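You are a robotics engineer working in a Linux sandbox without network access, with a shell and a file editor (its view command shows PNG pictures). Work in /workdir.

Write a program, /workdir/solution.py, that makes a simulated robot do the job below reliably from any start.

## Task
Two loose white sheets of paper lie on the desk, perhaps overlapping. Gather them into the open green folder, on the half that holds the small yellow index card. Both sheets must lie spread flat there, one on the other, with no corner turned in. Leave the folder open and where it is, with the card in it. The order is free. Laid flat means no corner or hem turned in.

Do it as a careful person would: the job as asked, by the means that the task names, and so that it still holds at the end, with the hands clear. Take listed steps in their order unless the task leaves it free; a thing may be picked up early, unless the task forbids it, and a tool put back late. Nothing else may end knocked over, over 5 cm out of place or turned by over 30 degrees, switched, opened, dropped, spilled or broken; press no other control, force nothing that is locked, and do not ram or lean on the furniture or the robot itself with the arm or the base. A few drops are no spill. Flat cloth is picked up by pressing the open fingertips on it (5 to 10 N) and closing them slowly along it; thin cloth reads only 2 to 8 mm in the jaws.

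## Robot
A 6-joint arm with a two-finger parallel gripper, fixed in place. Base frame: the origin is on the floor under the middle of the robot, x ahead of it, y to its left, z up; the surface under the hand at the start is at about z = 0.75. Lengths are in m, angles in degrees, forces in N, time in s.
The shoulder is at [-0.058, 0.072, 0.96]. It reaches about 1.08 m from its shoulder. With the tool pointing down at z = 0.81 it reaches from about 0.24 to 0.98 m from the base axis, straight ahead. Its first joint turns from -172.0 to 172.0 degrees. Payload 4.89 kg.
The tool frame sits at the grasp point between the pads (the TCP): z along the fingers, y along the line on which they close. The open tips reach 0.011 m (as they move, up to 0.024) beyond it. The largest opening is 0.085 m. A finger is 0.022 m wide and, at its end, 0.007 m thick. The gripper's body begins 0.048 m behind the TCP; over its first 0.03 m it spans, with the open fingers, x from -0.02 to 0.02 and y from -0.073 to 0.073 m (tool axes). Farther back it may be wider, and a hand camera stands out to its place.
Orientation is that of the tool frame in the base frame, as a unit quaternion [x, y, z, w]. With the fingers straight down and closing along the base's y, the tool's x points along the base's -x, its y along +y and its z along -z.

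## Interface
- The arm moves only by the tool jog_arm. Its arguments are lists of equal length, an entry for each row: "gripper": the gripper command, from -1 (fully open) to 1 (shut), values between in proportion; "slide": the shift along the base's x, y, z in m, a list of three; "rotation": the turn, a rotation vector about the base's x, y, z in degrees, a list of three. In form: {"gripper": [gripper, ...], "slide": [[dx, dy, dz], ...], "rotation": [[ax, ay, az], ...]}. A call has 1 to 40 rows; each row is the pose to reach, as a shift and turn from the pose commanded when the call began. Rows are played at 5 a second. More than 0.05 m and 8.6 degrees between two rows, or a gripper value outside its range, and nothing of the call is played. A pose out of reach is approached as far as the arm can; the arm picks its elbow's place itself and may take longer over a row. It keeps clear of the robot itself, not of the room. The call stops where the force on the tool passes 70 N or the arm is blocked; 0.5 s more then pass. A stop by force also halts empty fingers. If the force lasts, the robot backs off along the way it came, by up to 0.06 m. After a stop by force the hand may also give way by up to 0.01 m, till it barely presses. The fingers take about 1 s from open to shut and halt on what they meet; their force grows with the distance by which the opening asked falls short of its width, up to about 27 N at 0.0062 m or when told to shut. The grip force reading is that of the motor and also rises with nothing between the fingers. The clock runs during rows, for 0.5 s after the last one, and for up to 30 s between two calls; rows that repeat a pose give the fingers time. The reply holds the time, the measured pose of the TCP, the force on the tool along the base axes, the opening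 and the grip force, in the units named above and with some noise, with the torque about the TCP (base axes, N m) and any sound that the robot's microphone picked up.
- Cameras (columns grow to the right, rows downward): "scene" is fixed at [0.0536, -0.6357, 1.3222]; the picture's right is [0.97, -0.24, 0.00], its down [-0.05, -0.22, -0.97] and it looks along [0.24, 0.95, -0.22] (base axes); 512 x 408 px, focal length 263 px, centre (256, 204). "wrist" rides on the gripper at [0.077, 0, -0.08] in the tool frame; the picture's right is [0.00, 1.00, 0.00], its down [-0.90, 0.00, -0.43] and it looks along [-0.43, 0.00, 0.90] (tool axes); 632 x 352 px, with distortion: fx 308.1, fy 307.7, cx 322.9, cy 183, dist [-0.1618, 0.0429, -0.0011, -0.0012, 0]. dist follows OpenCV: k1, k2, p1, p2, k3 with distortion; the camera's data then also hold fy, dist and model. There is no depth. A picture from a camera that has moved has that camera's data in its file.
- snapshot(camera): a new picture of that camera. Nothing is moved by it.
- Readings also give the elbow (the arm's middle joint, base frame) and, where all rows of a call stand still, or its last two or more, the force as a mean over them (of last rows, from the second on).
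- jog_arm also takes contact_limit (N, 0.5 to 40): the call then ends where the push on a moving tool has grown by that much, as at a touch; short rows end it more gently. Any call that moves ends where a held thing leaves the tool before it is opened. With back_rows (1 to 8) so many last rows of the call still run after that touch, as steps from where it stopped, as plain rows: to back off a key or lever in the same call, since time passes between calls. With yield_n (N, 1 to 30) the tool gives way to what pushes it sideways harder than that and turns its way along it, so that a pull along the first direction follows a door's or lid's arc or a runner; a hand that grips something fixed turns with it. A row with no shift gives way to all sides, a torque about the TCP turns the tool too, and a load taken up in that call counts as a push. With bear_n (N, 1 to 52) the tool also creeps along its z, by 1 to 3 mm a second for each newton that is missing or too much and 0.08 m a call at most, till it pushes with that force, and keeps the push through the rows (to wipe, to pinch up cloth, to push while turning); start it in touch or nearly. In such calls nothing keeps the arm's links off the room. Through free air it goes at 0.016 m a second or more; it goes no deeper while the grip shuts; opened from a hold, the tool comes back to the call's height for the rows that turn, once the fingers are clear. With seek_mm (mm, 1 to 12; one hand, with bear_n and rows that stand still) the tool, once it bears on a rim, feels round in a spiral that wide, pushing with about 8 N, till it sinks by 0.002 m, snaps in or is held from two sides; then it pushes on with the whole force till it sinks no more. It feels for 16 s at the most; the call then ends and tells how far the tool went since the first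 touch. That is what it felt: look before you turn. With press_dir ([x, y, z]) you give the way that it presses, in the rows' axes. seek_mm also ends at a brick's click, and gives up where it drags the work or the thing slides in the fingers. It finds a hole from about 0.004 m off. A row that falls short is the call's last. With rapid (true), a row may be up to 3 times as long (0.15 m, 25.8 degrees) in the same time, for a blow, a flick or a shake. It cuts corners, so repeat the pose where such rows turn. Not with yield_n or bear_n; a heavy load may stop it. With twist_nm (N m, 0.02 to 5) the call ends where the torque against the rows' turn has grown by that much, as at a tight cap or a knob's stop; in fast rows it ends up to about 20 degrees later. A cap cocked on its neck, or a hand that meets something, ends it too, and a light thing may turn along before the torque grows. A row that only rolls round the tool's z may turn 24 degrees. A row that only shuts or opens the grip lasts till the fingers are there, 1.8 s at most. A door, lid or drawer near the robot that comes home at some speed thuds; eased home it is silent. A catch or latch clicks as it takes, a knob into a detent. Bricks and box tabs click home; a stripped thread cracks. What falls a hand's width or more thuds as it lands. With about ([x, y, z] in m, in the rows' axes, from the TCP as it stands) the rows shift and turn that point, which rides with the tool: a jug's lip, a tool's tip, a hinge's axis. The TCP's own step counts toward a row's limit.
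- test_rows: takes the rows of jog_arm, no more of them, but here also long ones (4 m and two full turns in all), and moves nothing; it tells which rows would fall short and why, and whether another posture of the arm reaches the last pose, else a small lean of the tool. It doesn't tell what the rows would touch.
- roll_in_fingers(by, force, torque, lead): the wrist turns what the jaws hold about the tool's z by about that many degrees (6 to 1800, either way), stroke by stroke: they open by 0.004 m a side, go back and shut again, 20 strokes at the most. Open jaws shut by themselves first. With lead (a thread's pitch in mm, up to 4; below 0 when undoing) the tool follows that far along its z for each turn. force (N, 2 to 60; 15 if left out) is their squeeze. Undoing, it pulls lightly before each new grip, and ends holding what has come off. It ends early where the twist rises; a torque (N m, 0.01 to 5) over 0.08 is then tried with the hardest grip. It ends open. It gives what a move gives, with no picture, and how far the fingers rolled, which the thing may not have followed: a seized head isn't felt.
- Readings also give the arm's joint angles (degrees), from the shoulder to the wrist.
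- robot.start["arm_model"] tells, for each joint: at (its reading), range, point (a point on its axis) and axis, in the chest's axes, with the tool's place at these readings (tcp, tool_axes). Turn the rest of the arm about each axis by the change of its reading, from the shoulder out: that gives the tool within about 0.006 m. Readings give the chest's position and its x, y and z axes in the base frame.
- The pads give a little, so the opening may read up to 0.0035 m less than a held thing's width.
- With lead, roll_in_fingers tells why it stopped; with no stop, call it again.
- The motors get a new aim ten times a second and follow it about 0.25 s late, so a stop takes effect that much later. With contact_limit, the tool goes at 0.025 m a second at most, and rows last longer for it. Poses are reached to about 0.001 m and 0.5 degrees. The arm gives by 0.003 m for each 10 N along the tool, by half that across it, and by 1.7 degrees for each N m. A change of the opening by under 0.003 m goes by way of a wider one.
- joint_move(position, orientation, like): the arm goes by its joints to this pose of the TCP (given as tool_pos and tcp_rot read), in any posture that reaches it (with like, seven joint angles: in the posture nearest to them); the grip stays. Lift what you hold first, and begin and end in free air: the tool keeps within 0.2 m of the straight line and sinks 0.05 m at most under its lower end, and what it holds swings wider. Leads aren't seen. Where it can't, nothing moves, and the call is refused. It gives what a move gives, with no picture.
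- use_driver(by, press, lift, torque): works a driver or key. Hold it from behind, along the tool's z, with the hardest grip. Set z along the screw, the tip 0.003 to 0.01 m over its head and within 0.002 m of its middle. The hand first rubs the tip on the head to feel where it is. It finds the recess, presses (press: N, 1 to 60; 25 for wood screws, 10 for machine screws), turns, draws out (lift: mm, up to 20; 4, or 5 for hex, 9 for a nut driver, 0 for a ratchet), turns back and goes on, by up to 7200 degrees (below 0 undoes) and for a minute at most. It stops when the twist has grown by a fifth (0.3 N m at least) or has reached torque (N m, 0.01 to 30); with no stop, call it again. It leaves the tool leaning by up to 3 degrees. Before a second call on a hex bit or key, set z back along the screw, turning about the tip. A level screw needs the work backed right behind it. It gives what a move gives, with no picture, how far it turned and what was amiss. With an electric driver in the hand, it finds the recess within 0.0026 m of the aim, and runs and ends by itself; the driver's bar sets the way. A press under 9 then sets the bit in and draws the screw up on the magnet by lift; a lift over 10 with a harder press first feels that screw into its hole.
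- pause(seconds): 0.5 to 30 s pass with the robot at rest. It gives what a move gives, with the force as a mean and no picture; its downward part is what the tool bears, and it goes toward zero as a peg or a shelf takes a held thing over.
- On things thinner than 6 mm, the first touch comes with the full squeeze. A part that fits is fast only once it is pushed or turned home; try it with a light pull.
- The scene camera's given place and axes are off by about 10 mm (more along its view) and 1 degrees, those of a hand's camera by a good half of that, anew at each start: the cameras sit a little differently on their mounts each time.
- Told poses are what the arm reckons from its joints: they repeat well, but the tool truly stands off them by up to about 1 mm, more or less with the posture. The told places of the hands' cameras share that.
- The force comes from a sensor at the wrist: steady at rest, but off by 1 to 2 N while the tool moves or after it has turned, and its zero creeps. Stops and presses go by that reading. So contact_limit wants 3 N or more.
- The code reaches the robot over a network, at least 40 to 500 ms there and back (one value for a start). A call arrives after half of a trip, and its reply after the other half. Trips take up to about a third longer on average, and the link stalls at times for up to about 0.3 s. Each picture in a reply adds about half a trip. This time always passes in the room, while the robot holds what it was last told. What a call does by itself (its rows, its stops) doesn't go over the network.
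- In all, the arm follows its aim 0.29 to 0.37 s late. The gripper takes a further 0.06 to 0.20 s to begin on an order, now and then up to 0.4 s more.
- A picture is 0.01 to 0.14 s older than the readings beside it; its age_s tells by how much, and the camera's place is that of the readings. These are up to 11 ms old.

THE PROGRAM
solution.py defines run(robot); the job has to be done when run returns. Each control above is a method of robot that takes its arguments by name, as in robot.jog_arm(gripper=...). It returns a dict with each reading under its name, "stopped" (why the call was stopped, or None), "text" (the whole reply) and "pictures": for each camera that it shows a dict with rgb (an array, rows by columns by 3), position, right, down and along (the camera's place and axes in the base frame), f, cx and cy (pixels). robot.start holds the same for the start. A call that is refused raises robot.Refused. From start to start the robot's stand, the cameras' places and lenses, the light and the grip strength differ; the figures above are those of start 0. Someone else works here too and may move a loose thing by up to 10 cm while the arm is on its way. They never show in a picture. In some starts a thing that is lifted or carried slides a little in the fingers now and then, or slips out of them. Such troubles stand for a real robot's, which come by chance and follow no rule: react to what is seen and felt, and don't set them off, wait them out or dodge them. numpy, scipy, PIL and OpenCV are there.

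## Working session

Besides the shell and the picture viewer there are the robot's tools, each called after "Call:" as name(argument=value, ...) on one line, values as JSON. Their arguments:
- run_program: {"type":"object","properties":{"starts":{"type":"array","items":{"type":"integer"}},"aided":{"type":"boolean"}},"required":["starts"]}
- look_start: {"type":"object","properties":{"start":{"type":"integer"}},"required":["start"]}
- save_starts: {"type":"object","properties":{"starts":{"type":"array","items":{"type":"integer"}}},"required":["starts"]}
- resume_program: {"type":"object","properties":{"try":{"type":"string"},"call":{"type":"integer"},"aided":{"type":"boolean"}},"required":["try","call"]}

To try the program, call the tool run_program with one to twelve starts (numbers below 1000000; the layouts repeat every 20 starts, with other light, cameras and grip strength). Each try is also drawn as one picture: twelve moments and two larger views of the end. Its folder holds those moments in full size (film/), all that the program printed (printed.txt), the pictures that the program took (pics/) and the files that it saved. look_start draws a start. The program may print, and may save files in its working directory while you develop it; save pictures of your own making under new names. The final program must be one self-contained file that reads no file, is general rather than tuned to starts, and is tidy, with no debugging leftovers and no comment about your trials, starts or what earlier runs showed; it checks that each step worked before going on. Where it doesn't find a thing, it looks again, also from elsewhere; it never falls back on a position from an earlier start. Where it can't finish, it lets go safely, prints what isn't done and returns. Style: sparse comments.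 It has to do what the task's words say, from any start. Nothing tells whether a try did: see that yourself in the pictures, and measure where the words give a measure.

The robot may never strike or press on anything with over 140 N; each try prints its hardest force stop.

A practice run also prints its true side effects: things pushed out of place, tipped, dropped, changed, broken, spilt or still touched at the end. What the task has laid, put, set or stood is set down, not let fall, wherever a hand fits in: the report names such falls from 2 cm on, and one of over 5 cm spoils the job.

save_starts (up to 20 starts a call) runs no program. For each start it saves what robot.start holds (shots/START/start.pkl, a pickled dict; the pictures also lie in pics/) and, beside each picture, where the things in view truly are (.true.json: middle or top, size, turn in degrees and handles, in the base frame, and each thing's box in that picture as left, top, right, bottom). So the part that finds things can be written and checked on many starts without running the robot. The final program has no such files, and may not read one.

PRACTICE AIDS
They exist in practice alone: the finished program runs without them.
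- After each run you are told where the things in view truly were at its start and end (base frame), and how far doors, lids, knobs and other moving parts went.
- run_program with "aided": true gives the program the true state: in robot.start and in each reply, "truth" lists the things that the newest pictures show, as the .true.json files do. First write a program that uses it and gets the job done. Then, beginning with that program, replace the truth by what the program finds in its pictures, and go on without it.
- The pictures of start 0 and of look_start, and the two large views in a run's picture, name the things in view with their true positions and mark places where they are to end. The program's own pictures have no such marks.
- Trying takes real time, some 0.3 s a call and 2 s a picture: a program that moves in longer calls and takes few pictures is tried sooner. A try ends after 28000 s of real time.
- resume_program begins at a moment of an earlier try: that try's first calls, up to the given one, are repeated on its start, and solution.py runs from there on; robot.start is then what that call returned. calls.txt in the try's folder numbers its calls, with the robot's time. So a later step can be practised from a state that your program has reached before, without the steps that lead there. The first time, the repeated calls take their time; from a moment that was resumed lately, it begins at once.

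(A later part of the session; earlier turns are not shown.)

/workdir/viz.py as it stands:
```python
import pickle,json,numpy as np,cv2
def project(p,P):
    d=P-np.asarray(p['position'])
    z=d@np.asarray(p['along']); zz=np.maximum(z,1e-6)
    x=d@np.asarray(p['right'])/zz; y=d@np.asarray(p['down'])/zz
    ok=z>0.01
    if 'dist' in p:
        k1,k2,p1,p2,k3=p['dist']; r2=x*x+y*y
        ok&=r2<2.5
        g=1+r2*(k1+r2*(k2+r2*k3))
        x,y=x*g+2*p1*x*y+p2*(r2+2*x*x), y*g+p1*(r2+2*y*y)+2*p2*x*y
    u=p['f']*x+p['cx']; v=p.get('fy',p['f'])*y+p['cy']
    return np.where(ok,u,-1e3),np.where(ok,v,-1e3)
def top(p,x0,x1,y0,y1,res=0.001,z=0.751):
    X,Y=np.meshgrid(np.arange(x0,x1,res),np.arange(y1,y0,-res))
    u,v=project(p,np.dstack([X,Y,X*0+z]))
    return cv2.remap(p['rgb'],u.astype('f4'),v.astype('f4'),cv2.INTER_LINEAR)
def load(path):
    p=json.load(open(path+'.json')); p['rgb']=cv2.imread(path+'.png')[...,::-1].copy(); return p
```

View /workdir/pics/top2.png

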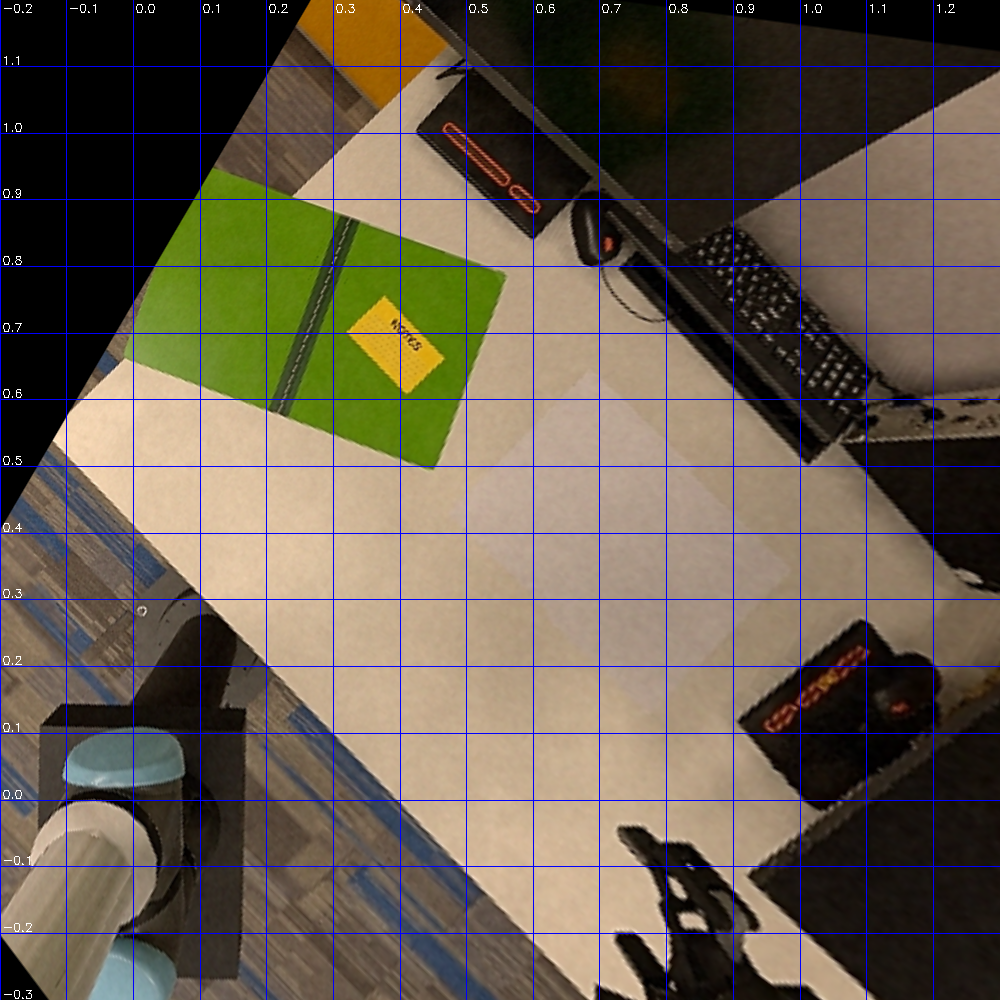

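```bash
cd /workdir; cat > explib.py <<'E'
import numpy as np, cv2, time, json, pickle
from scipy.spatial.transform import Rotation as Rot

def down(yaw, tilt=0.0):
    """tool pointing down; camera looks towards heading yaw; tilt>0 turns the view towards straight down"""
    return Rot.from_euler('z', yaw, degrees=True) * Rot.from_euler('y', 180 + tilt, degrees=True)

class Arm:
    def __init__(s, robot):
        s.r = robot; s.last = robot.start
        s.p = np.array(robot.start['tool_pos']); s.R = Rot.from_quat(robot.start['tcp_rot'])
        s.g = -1.0 if robot.start['opening'] > 0.08 else 1.0
    def sync(s):
        s.p = np.array(s.last['tool_pos']); s.R = Rot.from_quat(s.last['tcp_rot'])
    def rows(s, poses, **kw):
        r = s.r.jog_arm(gripper=[float(g) for _,_,g in poses], slide=[(np.array(p)-s.p).tolist() for p,_,_ in poses],
            rotation=[(R*s.R.inv()).as_rotvec(degrees=True).tolist() for _,R,_ in poses], **kw)
        s.last = r; s.p, s.R, s.g = np.array(poses[-1][0],float), poses[-1][1], poses[-1][2]
        if r['stopped'] or kw: s.sync()
        return r
    def move(s, p=None, R=None, g=None, step=0.04, turn=7.0, hold=0, n=None, **kw):
        p = s.p.copy() if p is None else np.array(p, float); R = s.R if R is None else R; g = s.g if g is None else g
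        rv = (R*s.R.inv()).as_rotvec()
        n = n or int(max(1, np.ceil(np.linalg.norm(p-s.p)/step), np.ceil(np.degrees(np.linalg.norm(rv))/turn)))
        poses = [(s.p+(p-s.p)*t, Rot.from_rotvec(rv*t)*s.R, s.g+(g-s.g)*t) for t in np.arange(1, n+1)/n]
        poses += [poses[-1]]*hold
        for i in range(0, len(poses), 40):
            r = s.rows(poses[i:i+40], **kw)
            if r['stopped']: break
        return r
def brief(tag, r):
    print(tag, 't=%.1f'%r['time'], r['tool_pos'], 'F', r['force'], 'open', r['opening'], 'ff', r['finger_force'], 'stop', r['stopped'], list(r.get('pictures',{})))
def sheets(r):
    return [t for t in r.get('truth', []) if t['name']=='sheet of paper']
def tell(r):
    for t in r.get('truth', []):
        if t['name']=='sheet of paper': print('    sheet', {k:v for k,v in t.items() if k not in('name','box','corners')})
        elif t['name'] in('index card','green folder'): print('    ',t['name'],t['centre'],t['yaw'])
E
cat > e1.py <<'E'
def run(robot):
    a = Arm(robot)
    print(robot.start['truth'])
    S = sorted(sheets(robot.start), key=lambda t: t['centre'][0])
    c = np.array(S[0]['centre'])
    r = a.move([0.62,0.35,1.05], down(47,15), hold=1); print(r['text']); print(r.keys()); brief('look', r)
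    r = robot.snapshot(camera='wrist'); print(r['text']); print(r.keys()); tell(r)
    r = a.move([0.66,0.40,0.95], down(47,25), hold=1); brief('look', r)
    r = robot.snapshot(camera='wrist'); tell(r)
    u = np.array([np.cos(np.radians(47)), np.sin(np.radians(47)), 0])
    g = c - u*0.09
    r = a.move([g[0],g[1],0.80], down(47), hold=1); brief('above', r)
    r = a.move([g[0],g[1],0.745], step=0.005, contact_limit=4); brief('touch', r); print(r['text'])
    r = a.move(n=4, bear_n=7); brief('bear', r); print(r['text'])
    for gg in (-0.5, 0.0, 0.5, 1.0):
        r = a.move(g=gg, n=6, bear_n=7); brief('close', r); print(r['text'])
        r = robot.snapshot(camera='wrist'); tell(r)
    for dz in (0.02,0.04,0.06):
        r = a.move(a.p+[0,0,dz], step=0.01, hold=1); brief('lift', r)
        r = robot.snapshot(camera='wrist'); tell(r)
        r = robot.snapshot(camera='scene')
    r = a.move(a.p-[0,0,0.115], step=0.01, hold=1); brief('down', r)
    r = robot.snapshot(camera='wrist'); tell(r)
    r = a.move(g=-1, n=10); brief('open', r)
    r = robot.snapshot(camera='wrist'); tell(r)
    r = a.move(a.p+[0,0,0.2], hold=1); brief('up', r)
    r = robot.snapshot(camera='wrist'); tell(r)
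E
cat explib.py e1.py > solution.py
```

```text
(no output)
```

Call:
run_program(starts=[2], aided=true)

```text
start 2: the program ran to its end; ended at 44 s after 30 calls; force stops 0; side effects: none; picture: runs/002_start2/film.png
truly, at the start (base frame, m): sheet of paper middle [0.633, 0.47, 0.751], its own corners [[0.455, 0.433, 0.75], [0.608, 0.29, 0.75], [0.811, 0.507, 0.752], [0.657, 0.65, 0.751]], 100% lying open; open folder top [0.372, 0.678, 0.751], turned -19.0 degrees; sheet of paper middle [0.779, 0.323, 0.751], its own corners [[0.601, 0.285, 0.75], [0.756, 0.143, 0.75], [0.956, 0.362, 0.751], [0.801, 0.504, 0.752]], 100% lying open; right monitor power key middle [0.824, 0.023, 0.866], slid to -0.0 (shut 0.0, open 0.002); right monitor brighter key middle [0.844, 0.041, 0.867], slid to -0.0 (shut 0.0, open 0.002); right monitor dimmer key middle [0.86, 0.055, 0.868], slid to -0.0 (shut 0.0, open 0.002)
truly, at the end (base frame, m): sheet of paper middle [0.622, 0.475, 0.763], its own corners [[0.472, 0.402, 0.75], [0.604, 0.308, 0.764], [0.789, 0.537, 0.75], [0.617, 0.652, 0.75]], 90% lying open; open folder top [0.372, 0.678, 0.751], turned -19.0 degrees; sheet of paper middle [0.778, 0.323, 0.75], its own corners [[0.601, 0.285, 0.75], [0.755, 0.143, 0.75], [0.956, 0.362, 0.75], [0.802, 0.504, 0.75]], 100% lying open; index card middle [0.372, 0.678, 0.752], turned -45.0 degrees; green folder middle [0.368, 0.68, 0.753], turned -19.0 degrees
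truly, parts that move: right monitor power key slides from 0 (shut) to 2 (open) mm: -0 at the start, -0 to -0 on the way, -0 at the end; right monitor brighter key slides from 0 (shut) to 2 (open) mm: -0 at the start, -0 to -0 on the way, -0 at the end; right monitor dimmer key slides from 0 (shut) to 2 (open) mm: -0 at the start, -0 to -0 on the way, -0 at the end; right monitor screen turns from 0 (shut) to 12 (open) degrees: 1.6 at the start, 1.6 to 1.6 on the way, 1.6 at the end; keypad zero key slides from 0 (shut) to 3 (open) mm: -0 at the start, -0 to -0 on the way, -0 at the end; keypad enter key slides from 0 (shut) to 3 (open) mm: -0 at the start, -0 to -0 on the way, -0 at the end; right shift key slides from 0 (shut) to 3 (open) mm: -0 at the start, -0 to -0 on the way, -0 at the end; enter key slides from 0 (shut) to 3 (open) mm: -0 at the start, -0 to -0 on the way, -0 at the end
, 0.785], [0.641, 0.634, 0.773]], 'lies_open': 0.61}
    sheet {'centre': [0.778, 0.323, 0.75], 'top_z': 0.751, 'own_corners': [[0.601, 0.285, 0.75], [0.755, 0.143, 0.75], [0.956, 0.362, 0.75], [0.802, 0.504, 0.75]], 'lies_open': 1.0}
     index card [0.372, 0.678, 0.752] -45.0
     green folder [0.368, 0.68, 0.753] -19.0
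lift t=31.2 [0.5714, 0.4041, 0.8916] F [-0.5, 0.3, -0.7] open 0.0017 ff 23.7 stop None []
    sheet {'centre': [0.624, 0.47, 0.865], 'top_z': 0.912, 'own_corners': [[0.501, 0.389, 0.818], [0.572, 0.327, 0.829], [0.785, 0.521, 0.845], [0.641, 0.634, 0.833]], 'lies_open': 0.61}
    sheet {'centre': [0.778, 0.323, 0.75], 'top_z': 0.751, 'own_corners': [[0.601, 0.285, 0.75], [0.755, 0.143, 0.75], [0.956, 0.362, 0.75], [0.802, 0.504, 0.75]], 'lies_open': 1.0}
     index card [0.372, 0.678, 0.752] -45.0
     green folder [0.368, 0.68, 0.753] -19.0
down t=35.6 [0.5719, 0.404, 0.7769] F [-0.3, 0.1, 1.0] open 0.0017 ff 23.6 stop None []
    sheet {'centre': [0.613, 0.472, 0.765], 'top_z': 0.803, 'own_corners': [[0.486, 0.404, 0.751], [0.58, 0.319, 0.751], [0.774, 0.538, 0.75], [0.591, 0.64, 0.75]], 'lies_open': 0.76}
    sheet {'centre': [0.778, 0.323, 0.75], 'top_z': 0.751, 'own_corners': [[0.601, 0.285, 0.75], [0.755, 0.143, 0.75], [0.956, 0.362, 0.75], [0.802, 0.504, 0.75]], 'lies_open': 1.0}
     index card [0.372, 0.678, 0.752] -45.0
     green folder [0.368, 0.68, 0.753] -19.0
open t=40.9 [0.5718, 0.4041, 0.7764] F [-0.2, 0.1, 0.0] open 0.0851 ff 0.0 stop None []
    sheet {'centre': [0.622, 0.475, 0.763], 'top_z': 0.791, 'own_corners': [[0.472, 0.402, 0.75], [0.604, 0.308, 0.764], [0.789, 0.537, 0.75], [0.617, 0.652, 0.75]], 'lies_open': 0.9}
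    sheet {'centre': [0.778, 0.323, 0.75], 'top_z': 0.751, 'own_corners': [[0.601, 0.285, 0.75], [0.755, 0.143, 0.75], [0.956, 0.362, 0.75], [0.802, 0.504, 0.75]], 'lies_open': 1.0}
     index card [0.372, 0.678, 0.752] -45.0
     green folder [0.368, 0.68, 0.753] -19.0
up t=43.3 [0.5716, 0.4044, 0.9769] F [-0.3, 0.1, -0.8] open 0.0851 ff 0.1 stop None []
    sheet {'centre': [0.622, 0.475, 0.763], 'top_z': 0.791, 'own_corners': [[0.472, 0.402, 0.75], [0.604, 0.308, 0.764], [0.789, 0.537, 0.75], [0.617, 0.652, 0.75]], 'lies_open': 0.9}
    sheet {'centre': [0.778, 0.323, 0.75], 'top_z': 0.751, 'own_corners': [[0.601, 0.285, 0.75], [0.755, 0.143, 0.75], [0.956, 0.362, 0.75], [0.802, 0.504, 0.75]], 'lies_open': 1.0}
     index card [0.372, 0.678, 0.752] -45.0
     green folder [0.368, 0.68, 0.753] -19.0
```

```bash
cd /workdir; ls runs/002_start2 runs/002_start2/pics; cat runs/002_start2/calls.txt | head -40; grep -v "index card\|green folder\|0.778, 0.323\|joint ang\|elbow\|chest" runs/002_start2/printed.txt | cut -c1-260 | head -110
```

```text
runs/002_start2:
calls.txt
film
film.png
pics
printed.txt
solution.py

runs/002_start2/pics:
000_scene.json
000_scene.png
000_wrist.json
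000_wrist.png
002_wrist.json
002_wrist.png
004_wrist.json
004_wrist.png
011_wrist.json
011_wrist.png
013_wrist.json
013_wrist.png
016_wrist.json
016_wrist.png
018_wrist.json
018_wrist.png
020_wrist.json
020_wrist.png
022_scene.json
022_scene.png
024_wrist.json
024_wrist.png
025_scene.json
025_scene.png
027_wrist.json
027_wrist.png
028_scene.json
028_scene.png
030_wrist.json
030_wrist.png
033_wrist.json
033_wrist.png
035_wrist.json
035_wrist.png
1 2.5 s jog_arm
2 2.8 s snapshot
3 4.6 s jog_arm
4 4.9 s snapshot
5 7.1 s jog_arm
6 10.0 s jog_arm
7 11.6 s jog_arm
8 15.1 s jog_arm
9 15.4 s snapshot
10 17.8 s jog_arm
11 18.1 s snapshot
12 20.5 s jog_arm
13 20.8 s snapshot
14 23.2 s jog_arm
15 23.5 s snapshot
16 25.3 s jog_arm
17 25.6 s snapshot
18 25.9 s snapshot
19 28.2 s jog_arm
20 28.4 s snapshot
21 28.9 s snapshot
22 31.2 s jog_arm
23 31.5 s snapshot
24 31.9 s snapshot
25 35.6 s jog_arm
26 35.8 s snapshot
27 40.9 s jog_arm
28 41.1 s snapshot
29 43.3 s jog_arm
30 43.6 s snapshot
[{'name': 'sheet of paper', 'centre': [0.633, 0.47, 0.751], 'corners': [[0.811, 0.507, 0.752], [0.657, 0.65, 0.751], [0.455, 0.433, 0.75], [0.608, 0.29, 0.75]], 'top_z': 0.752, 'own_corners': [[0.455, 0.433, 0.75], [0.608, 0.29, 0.75], [0.811, 0.507, 0.752], [
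time: 2.5
tool_pos: [0.6201, 0.3497, 1.0497]
tcp_rot: [-0.396, 0.909, -0.054, -0.12]
force: [-0.3, -2.0, 0.4]
wrist_torque: [0.26, -0.09, -0.06]
opening: 0.0851
finger_force: 0.1
joints allow a turn about the tool's z of: [190.0, -150.0]
look t=2.5 [0.6201, 0.3497, 1.0497] F [-0.3, -2.0, 0.4] open 0.0851 ff 0.1 stop None []
taken
dict_keys(['stopped', 'text', 'taken', 'truth', 'pictures'])
    sheet {'centre': [0.633, 0.47, 0.751], 'top_z': 0.752, 'own_corners': [[0.455, 0.433, 0.75], [0.608, 0.29, 0.75], [0.811, 0.507, 0.752], [0.657, 0.65, 0.751]], 'lies_open': 1.0}
    sheet {'centre': [0.779, 0.323, 0.751], 'top_z': 0.752, 'own_corners': [[0.601, 0.285, 0.75], [0.756, 0.143, 0.75], [0.956, 0.362, 0.751], [0.801, 0.504, 0.752]], 'lies_open': 1.0}
look t=4.6 [0.6598, 0.4002, 0.9495] F [-0.3, -2.3, 0.9] open 0.0851 ff 0.1 stop None []
    sheet {'centre': [0.633, 0.47, 0.751], 'top_z': 0.752, 'own_corners': [[0.455, 0.433, 0.75], [0.608, 0.29, 0.75], [0.811, 0.507, 0.752], [0.657, 0.65, 0.751]], 'lies_open': 1.0}
    sheet {'centre': [0.779, 0.323, 0.751], 'top_z': 0.752, 'own_corners': [[0.601, 0.285, 0.75], [0.756, 0.143, 0.75], [0.956, 0.362, 0.751], [0.801, 0.504, 0.752]], 'lies_open': 1.0}
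above t=7.1 [0.572, 0.4044, 0.7999] F [-0.1, -2.1, 1.0] open 0.0851 ff 0.0 stop None []
touch t=10.0 [0.5723, 0.4047, 0.7615] F [-0.3, 0.1, 1.0] open 0.0851 ff 0.3 stop stopped in row 10: the force on the tool changed by as much as was asked; the commanded pose now lies on the row's line, as far along as the tool got []
time: 10.0
tool_pos: [0.5723, 0.4047, 0.7615]
tcp_rot: [-0.397, 0.918, -0.001, -0.001]
force: [-0.3, 0.1, 1.0]
wrist_torque: [0.0, -0.03, 0.03]
opening: 0.0851
finger_force: 0.3
joints allow a turn about the tool's z of: [190.0, -150.0]
stopped in row 10: the force on the tool changed by as much as was asked; the commanded pose now lies on the row's line, as far along as the tool got
bear t=11.6 [0.5722, 0.4043, 0.7614] F [-0.5, 1.1, 6.1] open 0.0857 ff 0.2 stop None []
time: 11.6
tool_pos: [0.5722, 0.4043, 0.7614]
tcp_rot: [-0.397, 0.918, 0.0, 0.0]
force: [-0.5, 1.1, 6.1]
mean force: [-0.15, 1.04, 5.28]
wrist_torque: [0.03, 0.0, -0.01]
opening: 0.0857
finger_force: 0.2
joints allow a turn about the tool's z of: [190.0, -150.0]
close t=15.1 [0.5726, 0.4045, 0.7687] F [0.5, 0.7, 7.1] open 0.0641 ff 2.3 stop None []
time: 15.1
tool_pos: [0.5726, 0.4045, 0.7687]
tcp_rot: [-0.397, 0.918, 0.001, 0.001]
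force: [0.5, 0.7, 7.1]
mean force: [-0.5, 0.52, 9.48]
wrist_torque: [-0.07, 0.0, -0.01]
opening: 0.0641
finger_force: 2.3
joints allow a turn about the tool's z of: [190.0, -150.0]
    sheet {'centre': [0.632, 0.47, 0.757], 'top_z': 0.777, 'own_corners': [[0.463, 0.427, 0.751], [0.6, 0.298, 0.755], [0.808, 0.507, 0.75], [0.653, 0.649, 0.75]], 'lies_open': 0.96}
close t=17.8 [0.5728, 0.4047, 0.7729] F [-0.5, 0.7, 8.9] open 0.0431 ff 2.2 stop None []
time: 17.8
tool_pos: [0.5728, 0.4047, 0.7729]
tcp_rot: [-0.396, 0.918, 0.0, 0.001]
force: [-0.5, 0.7, 8.9]
mean force: [-0.65, 0.43, 9.94]
wrist_torque: [0.0, 0.0, -0.01]
opening: 0.0431
finger_force: 2.2
joints allow a turn about the tool's z of: [190.0, -150.0]
    sheet {'centre': [0.63, 0.47, 0.76], 'top_z': 0.787, 'own_corners': [[0.471, 0.419, 0.753], [0.59, 0.306, 0.761], [0.803, 0.509, 0.75], [0.646, 0.647, 0.75]], 'lies_open': 0.89}
close t=20.5 [0.5725, 0.4044, 0.7749] F [-0.4, 1.1, 5.9] open 0.0207 ff 0.7 stop None []
time: 20.5
tool_pos: [0.5725, 0.4044, 0.7749]
tcp_rot: [-0.4, 0.917, 0.001, 0.003]
force: [-0.4, 1.1, 5.9]
mean force: [-0.31, 0.56, 8.15]
wrist_torque: [-0.02, -0.02, -0.02]
opening: 0.0207
finger_force: 0.7
joints allow a turn about the tool's z of: [190.0, -150.0]
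    sheet {'centre': [0.624, 0.471, 0.762], 'top_z': 0.794, 'own_corners': [[0.479, 0.412, 0.753], [0.583, 0.313, 0.761], [0.794, 0.516, 0.75], [0.628, 0.645, 0.75]], 'lies_open': 0.82}
close t=23.2 [0.5722, 0.4045, 0.775] F [-1.2, 0.0, 6.8] open 0.0017 ff 23.9 stop None []
time: 23.2
tool_pos: [0.5722, 0.4045, 0.775]
tcp_rot: [-0.4, 0.917, -0.001, 0.0]
force: [-1.2, 0.0, 6.8]
mean force: [-0.86, 0.15, 7.26]
wrist_torque: [-0.1, 0.03, 0.01]
opening: 0.0017
finger_force: 23.9
joints allow a turn about the tool's z of: [190.0, -150.0]
    sheet {'centre': [0.618, 0.472, 0.763], 'top_z': 0.799, 'own_corners': [[0.486, 0.404, 0.752], [0.58, 0.32, 0.76], [0.782, 0.527, 0.75], [0.607, 0.642, 0.75]], 'lies_open': 0.76}
lift t=25.3 [0.5717, 0.4038, 0.7916] F [-0.4, -0.1, -0.7] open 0.0017 ff 23.5 stop None []
    sheet {'centre': [0.616, 0.474, 0.773], 'top_z': 0.813, 'own_corners': [[0.488, 0.4, 0.75], [0.576, 0.32, 0.75], [0.774, 0.54, 0.75], [0.603, 0.642, 0.75]], 'lies_open': 0.73}
lift t=28.2 [0.5718, 0.404, 0.8317] F [-0.4, -0.2, -0.5] open 0.0017 ff 23.3 stop None []
    sheet {'centre': [0.625, 0.47, 0.805], 'top_z': 0.852, 'own_corners': [[0.502, 0.389, 0.758], [0.572, 0.326, 0.769], [0.785, 0.522, 0.785], [0.641, 0.634, 0.773]], 'lies_open': 0.61}
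lift t=31.2 [0.5714, 0.4041, 0.8916] F [-0.5, 0.3, -0.7] open 0.0017 ff 23.7 stop None []
    sheet {'centre': [0.624, 0.47, 0.865], 'top_z': 0.912, 'own_corners': [[0.501, 0.389, 0.818], [0.572, 0.327, 0.829], [0.785, 0.521, 0.845], [0.641, 0.634, 0.833]], 'lies_open': 0.61}
down t=35.6 [0.5719, 0.404, 0.7769] F [-0.3, 0.1, 1.0] open 0.0017 ff 23.6 stop None []
    sheet {'centre': [0.613, 0.472, 0.765], 'top_z': 0.803, 'own_corners': [[0.486, 0.404, 0.751], [0.58, 0.319, 0.751], [0.774, 0.538, 0.75], [0.591, 0.64, 0.75]], 'lies_open': 0.76}
open t=40.9 [0.5718, 0.4041, 0.7764] F [-0.2, 0.1, 0.0] open 0.0851 ff 0.0 stop None []
    sheet {'centre': [0.622, 0.475, 0.763], 'top_z': 0.791, 'own_corners': [[0.472, 0.402, 0.75], [0.604, 0.308, 0.764], [0.789, 0.537, 0.75], [0.617, 0.652, 0.75]], 'lies_open': 0.9}
up t=43.3 [0.5716, 0.4044, 0.9769] F [-0.3, 0.1, -0.8] open 0.0851 ff 0.1 stop None []
    sheet {'centre': [0.622, 0.475, 0.763], 'top_z': 0.791, 'own_corners': [[0.472, 0.402, 0.75], [0.604, 0.308, 0.764], [0.789, 0.537, 0.75], [0.617, 0.652, 0.75]], 'lies_open': 0.9}
```

View /workdir/runs/002_start2/film.png

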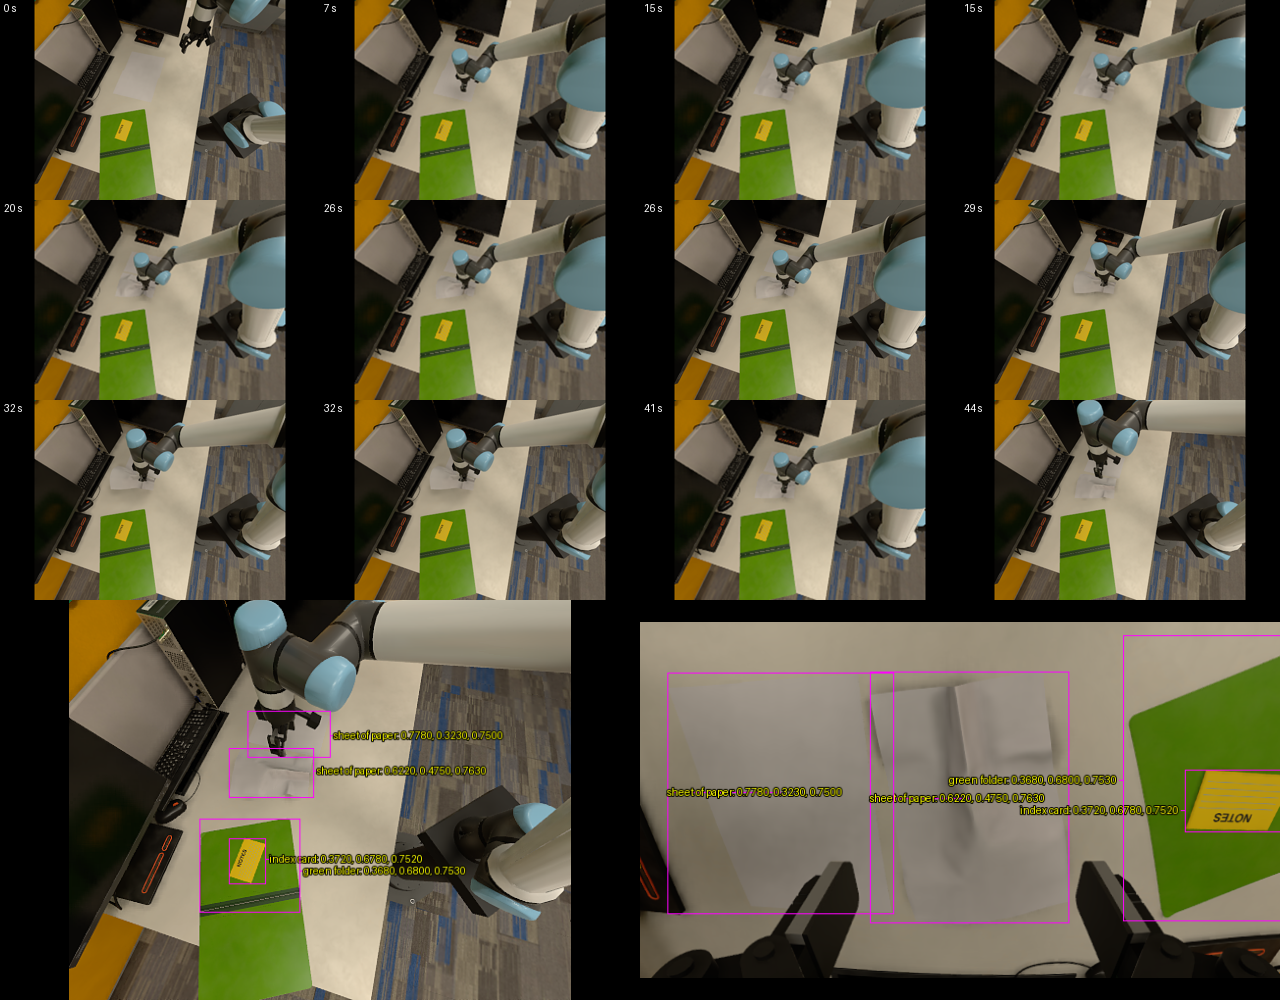

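```bash
cd /workdir; cat > mont.py <<'E'
import sys,glob,cv2,numpy as np
def mont(files,out,cols=3,scale=1.0,gain=1.0):
    ims=[]
    for f in files:
        im=cv2.imread(f); im=cv2.convertScaleAbs(im,alpha=gain)
        im=cv2.resize(im,None,fx=scale,fy=scale,interpolation=cv2.INTER_AREA)
        cv2.putText(im,'/'.join(f.split('/')[-3:]).replace('pics/','')[:-4],(4,14),0,0.45,(0,0,255),1); ims.append(im)
    h=max(i.shape[0] for i in ims); w=max(i.shape[1] for i in ims)
    ims=[cv2.copyMakeBorder(i,0,h-i.shape[0],0,w-i.shape[1],0) for i in ims]
    while len(ims)%cols: ims.append(ims[0]*0)
    cv2.imwrite(out,np.vstack([np.hstack(ims[r:r+cols]) for r in range(0,len(ims),cols)]))
if __name__=='__main__':
    mont(sys.argv[4:],sys.argv[1],int(sys.argv[2]),float(sys.argv[3]))
E
python3 mont.py pics/a.png 3 0.8 $(ls runs/002_start2/pics/*wrist.png | tail -12)
```

```text
(no output)
```

View /workdir/pics/a.png

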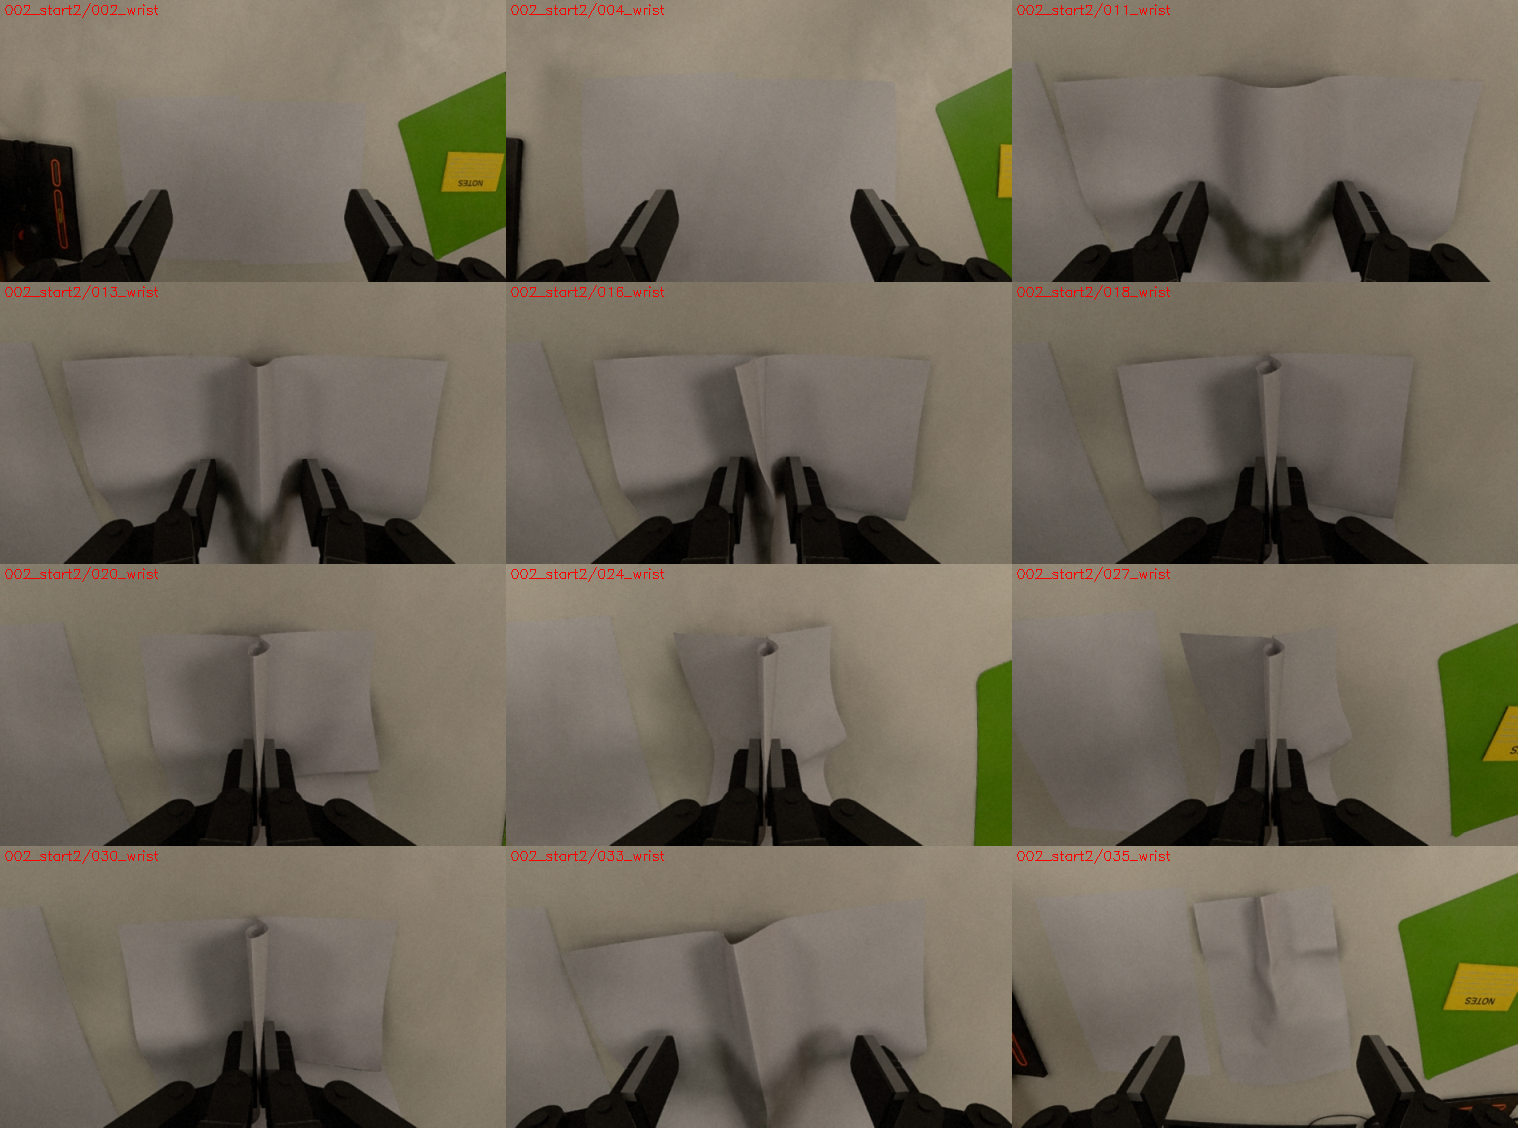

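```bash
cd /workdir; python3 -c "
from viz import *
n=np.array([np.cos(np.radians(47)),np.sin(np.radians(47))]); t=np.array([n[1],-n[0]])
outs=[]
for s in (19,8,14,18,11,5):
    p=load(f'shots/{s}/pics/000_wrist')
    Tt,N=np.meshgrid(np.arange(-0.6,0.9,0.002),np.arange(0.7,0.1,-0.002))
    P=np.dstack([Tt*t[0]+N*n[0],Tt*t[1]+N*n[1],N*0+0.75])
    u,v=project(p,P)
    T=cv2.remap(p['rgb'],u.astype('f4'),v.astype('f4'),cv2.INTER_LINEAR)
    for y in np.arange(0.1,0.7,0.1):
        c=int(round((0.7-y)/0.002)); cv2.line(T,(0,c),(1000,c),(0,0,255),1); cv2.putText(T,'%.1f'%y,(2,c-2),0,0.4,(255,255,255))
    for x in np.arange(-0.6,0.9,0.2):
        c=int(round((x+0.6)/0.002)); cv2.line(T,(c,0),(c,1000),(0,0,255),1); cv2.putText(T,'%.1f'%x,(c+2,12),0,0.4,(255,255,255))
    outs.append(T)
cv2.imwrite('pics/a.png',np.vstack([np.hstack(outs[i:i+2]) for i in (0,2,4)])[...,::-1])
"
```

```text
(no output)
```

View /workdir/pics/a.png

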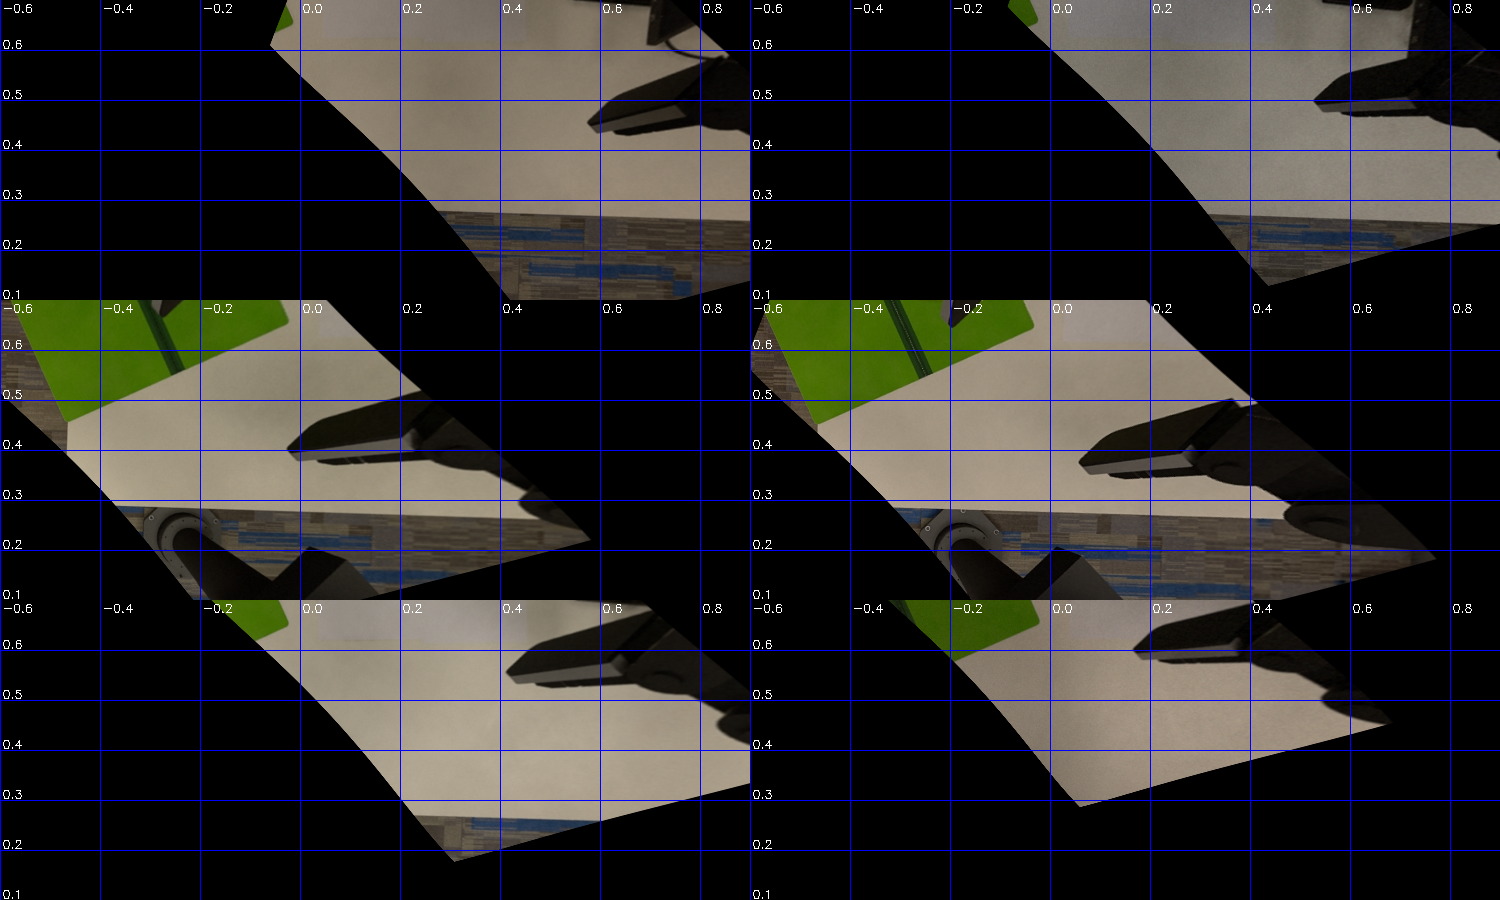

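```bash
cd /workdir; cat >> explib.py <<'E'
def hd(a): return np.array([np.cos(np.radians(a)), np.sin(np.radians(a)), 0.0])
Z = np.array([0,0,1.0])
def slant(heading, pitch, side=1):
    z = hd(heading)*np.cos(np.radians(pitch)) - Z*np.sin(np.radians(pitch))
    x = side*hd(heading+90)
    return Rot.from_matrix(np.column_stack([x, np.cross(z,x), z]))
def snap(robot, both=False):
    r = robot.snapshot(camera='wrist')
    if both: r = robot.snapshot(camera='scene')
    tell(r); return r
def press(a, xy, yaw, g, f=4):
    a.move([xy[0],xy[1],0.85], down(yaw), g=g)
    a.move([xy[0],xy[1],0.785], hold=1)
    r = a.move([xy[0],xy[1],0.755], step=0.004, contact_limit=3); brief('touch', r)
    r = a.move(n=3, bear_n=f); brief('bear', r)
E
cat > e2.py <<'E'
def expA(robot, a, c):
    g = c + hd(-43)*0.05
    press(a, g, 47, 0.0)
    tgt = np.array([0.372,0.678,0]) + hd(-19)*0.05
    p = tgt + hd(-19)*0.27 - hd(71)*0.06; p[2] = a.p[2]
    r = a.move(p, down(71), step=0.01, turn=3, bear_n=4); brief('drag', r); snap(robot, True)
    for k in range(6):
        p = a.p - hd(-19)*0.045 + hd(71)*0.01
        r = a.move(p, step=0.008, bear_n=3); brief('drag', r); snap(robot, k%2)
    a.move(a.p+[0,0,0.25], hold=1); snap(robot)
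def expB(robot, a, c):
    n, t = hd(45), hd(-45)
    press(a, c, 47, 0.0)
    z = a.p[2]
    r = a.move(n*0.43+t*0.16+Z*z, step=0.015, bear_n=4); brief('drag', r); snap(robot)
    r = a.move(n*0.42+t*0.45+Z*z, down(-45), step=0.015, turn=4, bear_n=4); brief('drag', r); snap(robot)
    r = a.move(n*0.342+t*0.45+Z*z, step=0.01, bear_n=4); brief('drag', r); snap(robot)
    a.move(a.p+[0,0,0.15], hold=1); snap(robot)
    R = slant(45, 45, 1)
    r = a.move(n*0.15+t*0.45+Z*0.85, R, g=-0.2, hold=1); brief('pre', r); print(r['text']); snap(robot)
    r = a.move(n*0.19+t*0.45+Z*0.755, hold=1); brief('pre', r)
    r = a.move(n*0.265+t*0.45+Z*0.755, step=0.01, hold=1); brief('in', r); snap(robot)
    r = a.move(n*0.265+t*0.45+Z*0.795, step=0.005, hold=1); brief('scoop', r); snap(robot)
    r = a.move(n*0.255+t*0.45+Z*0.79, g=1, n=10, hold=3); brief('shut', r); snap(robot, True)
    r = a.move(n*0.36+t*0.45+Z*0.80, step=0.01, hold=1); brief('push', r); snap(robot, True)
    r = a.move(a.p+Z*0.06, step=0.01, hold=1); brief('lift', r); snap(robot, True)
    r = a.move(a.p+Z*0.14, step=0.02, hold=3); brief('lift', r); snap(robot, True)
    r = a.move(a.p-Z*0.215, step=0.015, hold=1); brief('lower', r); snap(robot, True)
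    r = a.move(g=0.6, n=3, hold=2); brief('open', r); snap(robot)
    r = a.move(a.p-n*0.05, step=0.008); brief('back', r); snap(robot)
    a.move(a.p+[0,0,0.25]+n*0.1, down(0,10), g=-1, hold=1); snap(robot)
def expC(robot, a, c):
    for k,(off, d) in enumerate([(-0.1,0.1),(-0.1,0.2),(-0.1,0.35),(-0.1,0.5)]):
        g = c + hd(47)*off
        press(a, g, 47, -1.0, 5)
        r = a.move(g=-1+d, n=4, bear_n=5); brief('close', r); snap(robot)
        r = a.move(a.p+Z*0.1, hold=4); brief('up', r); snap(robot)
def run(robot):
    a = Arm(robot)
    S = sorted(sheets(robot.start), key=lambda t: t['centre'][0])
    c = np.array(S[0]['centre'])
    y = robot.start['tool_pos'][1]
    a.move([0.55,0.35,1.0])
    if abs(y-0.1454)<0.01: expB(robot, a, c)
    elif abs(y-0.3085)<0.01: expA(robot, a, c)
    else: expC(robot, a, c)
E
cat explib.py e2.py > solution.py
```

```text
(no output)
```

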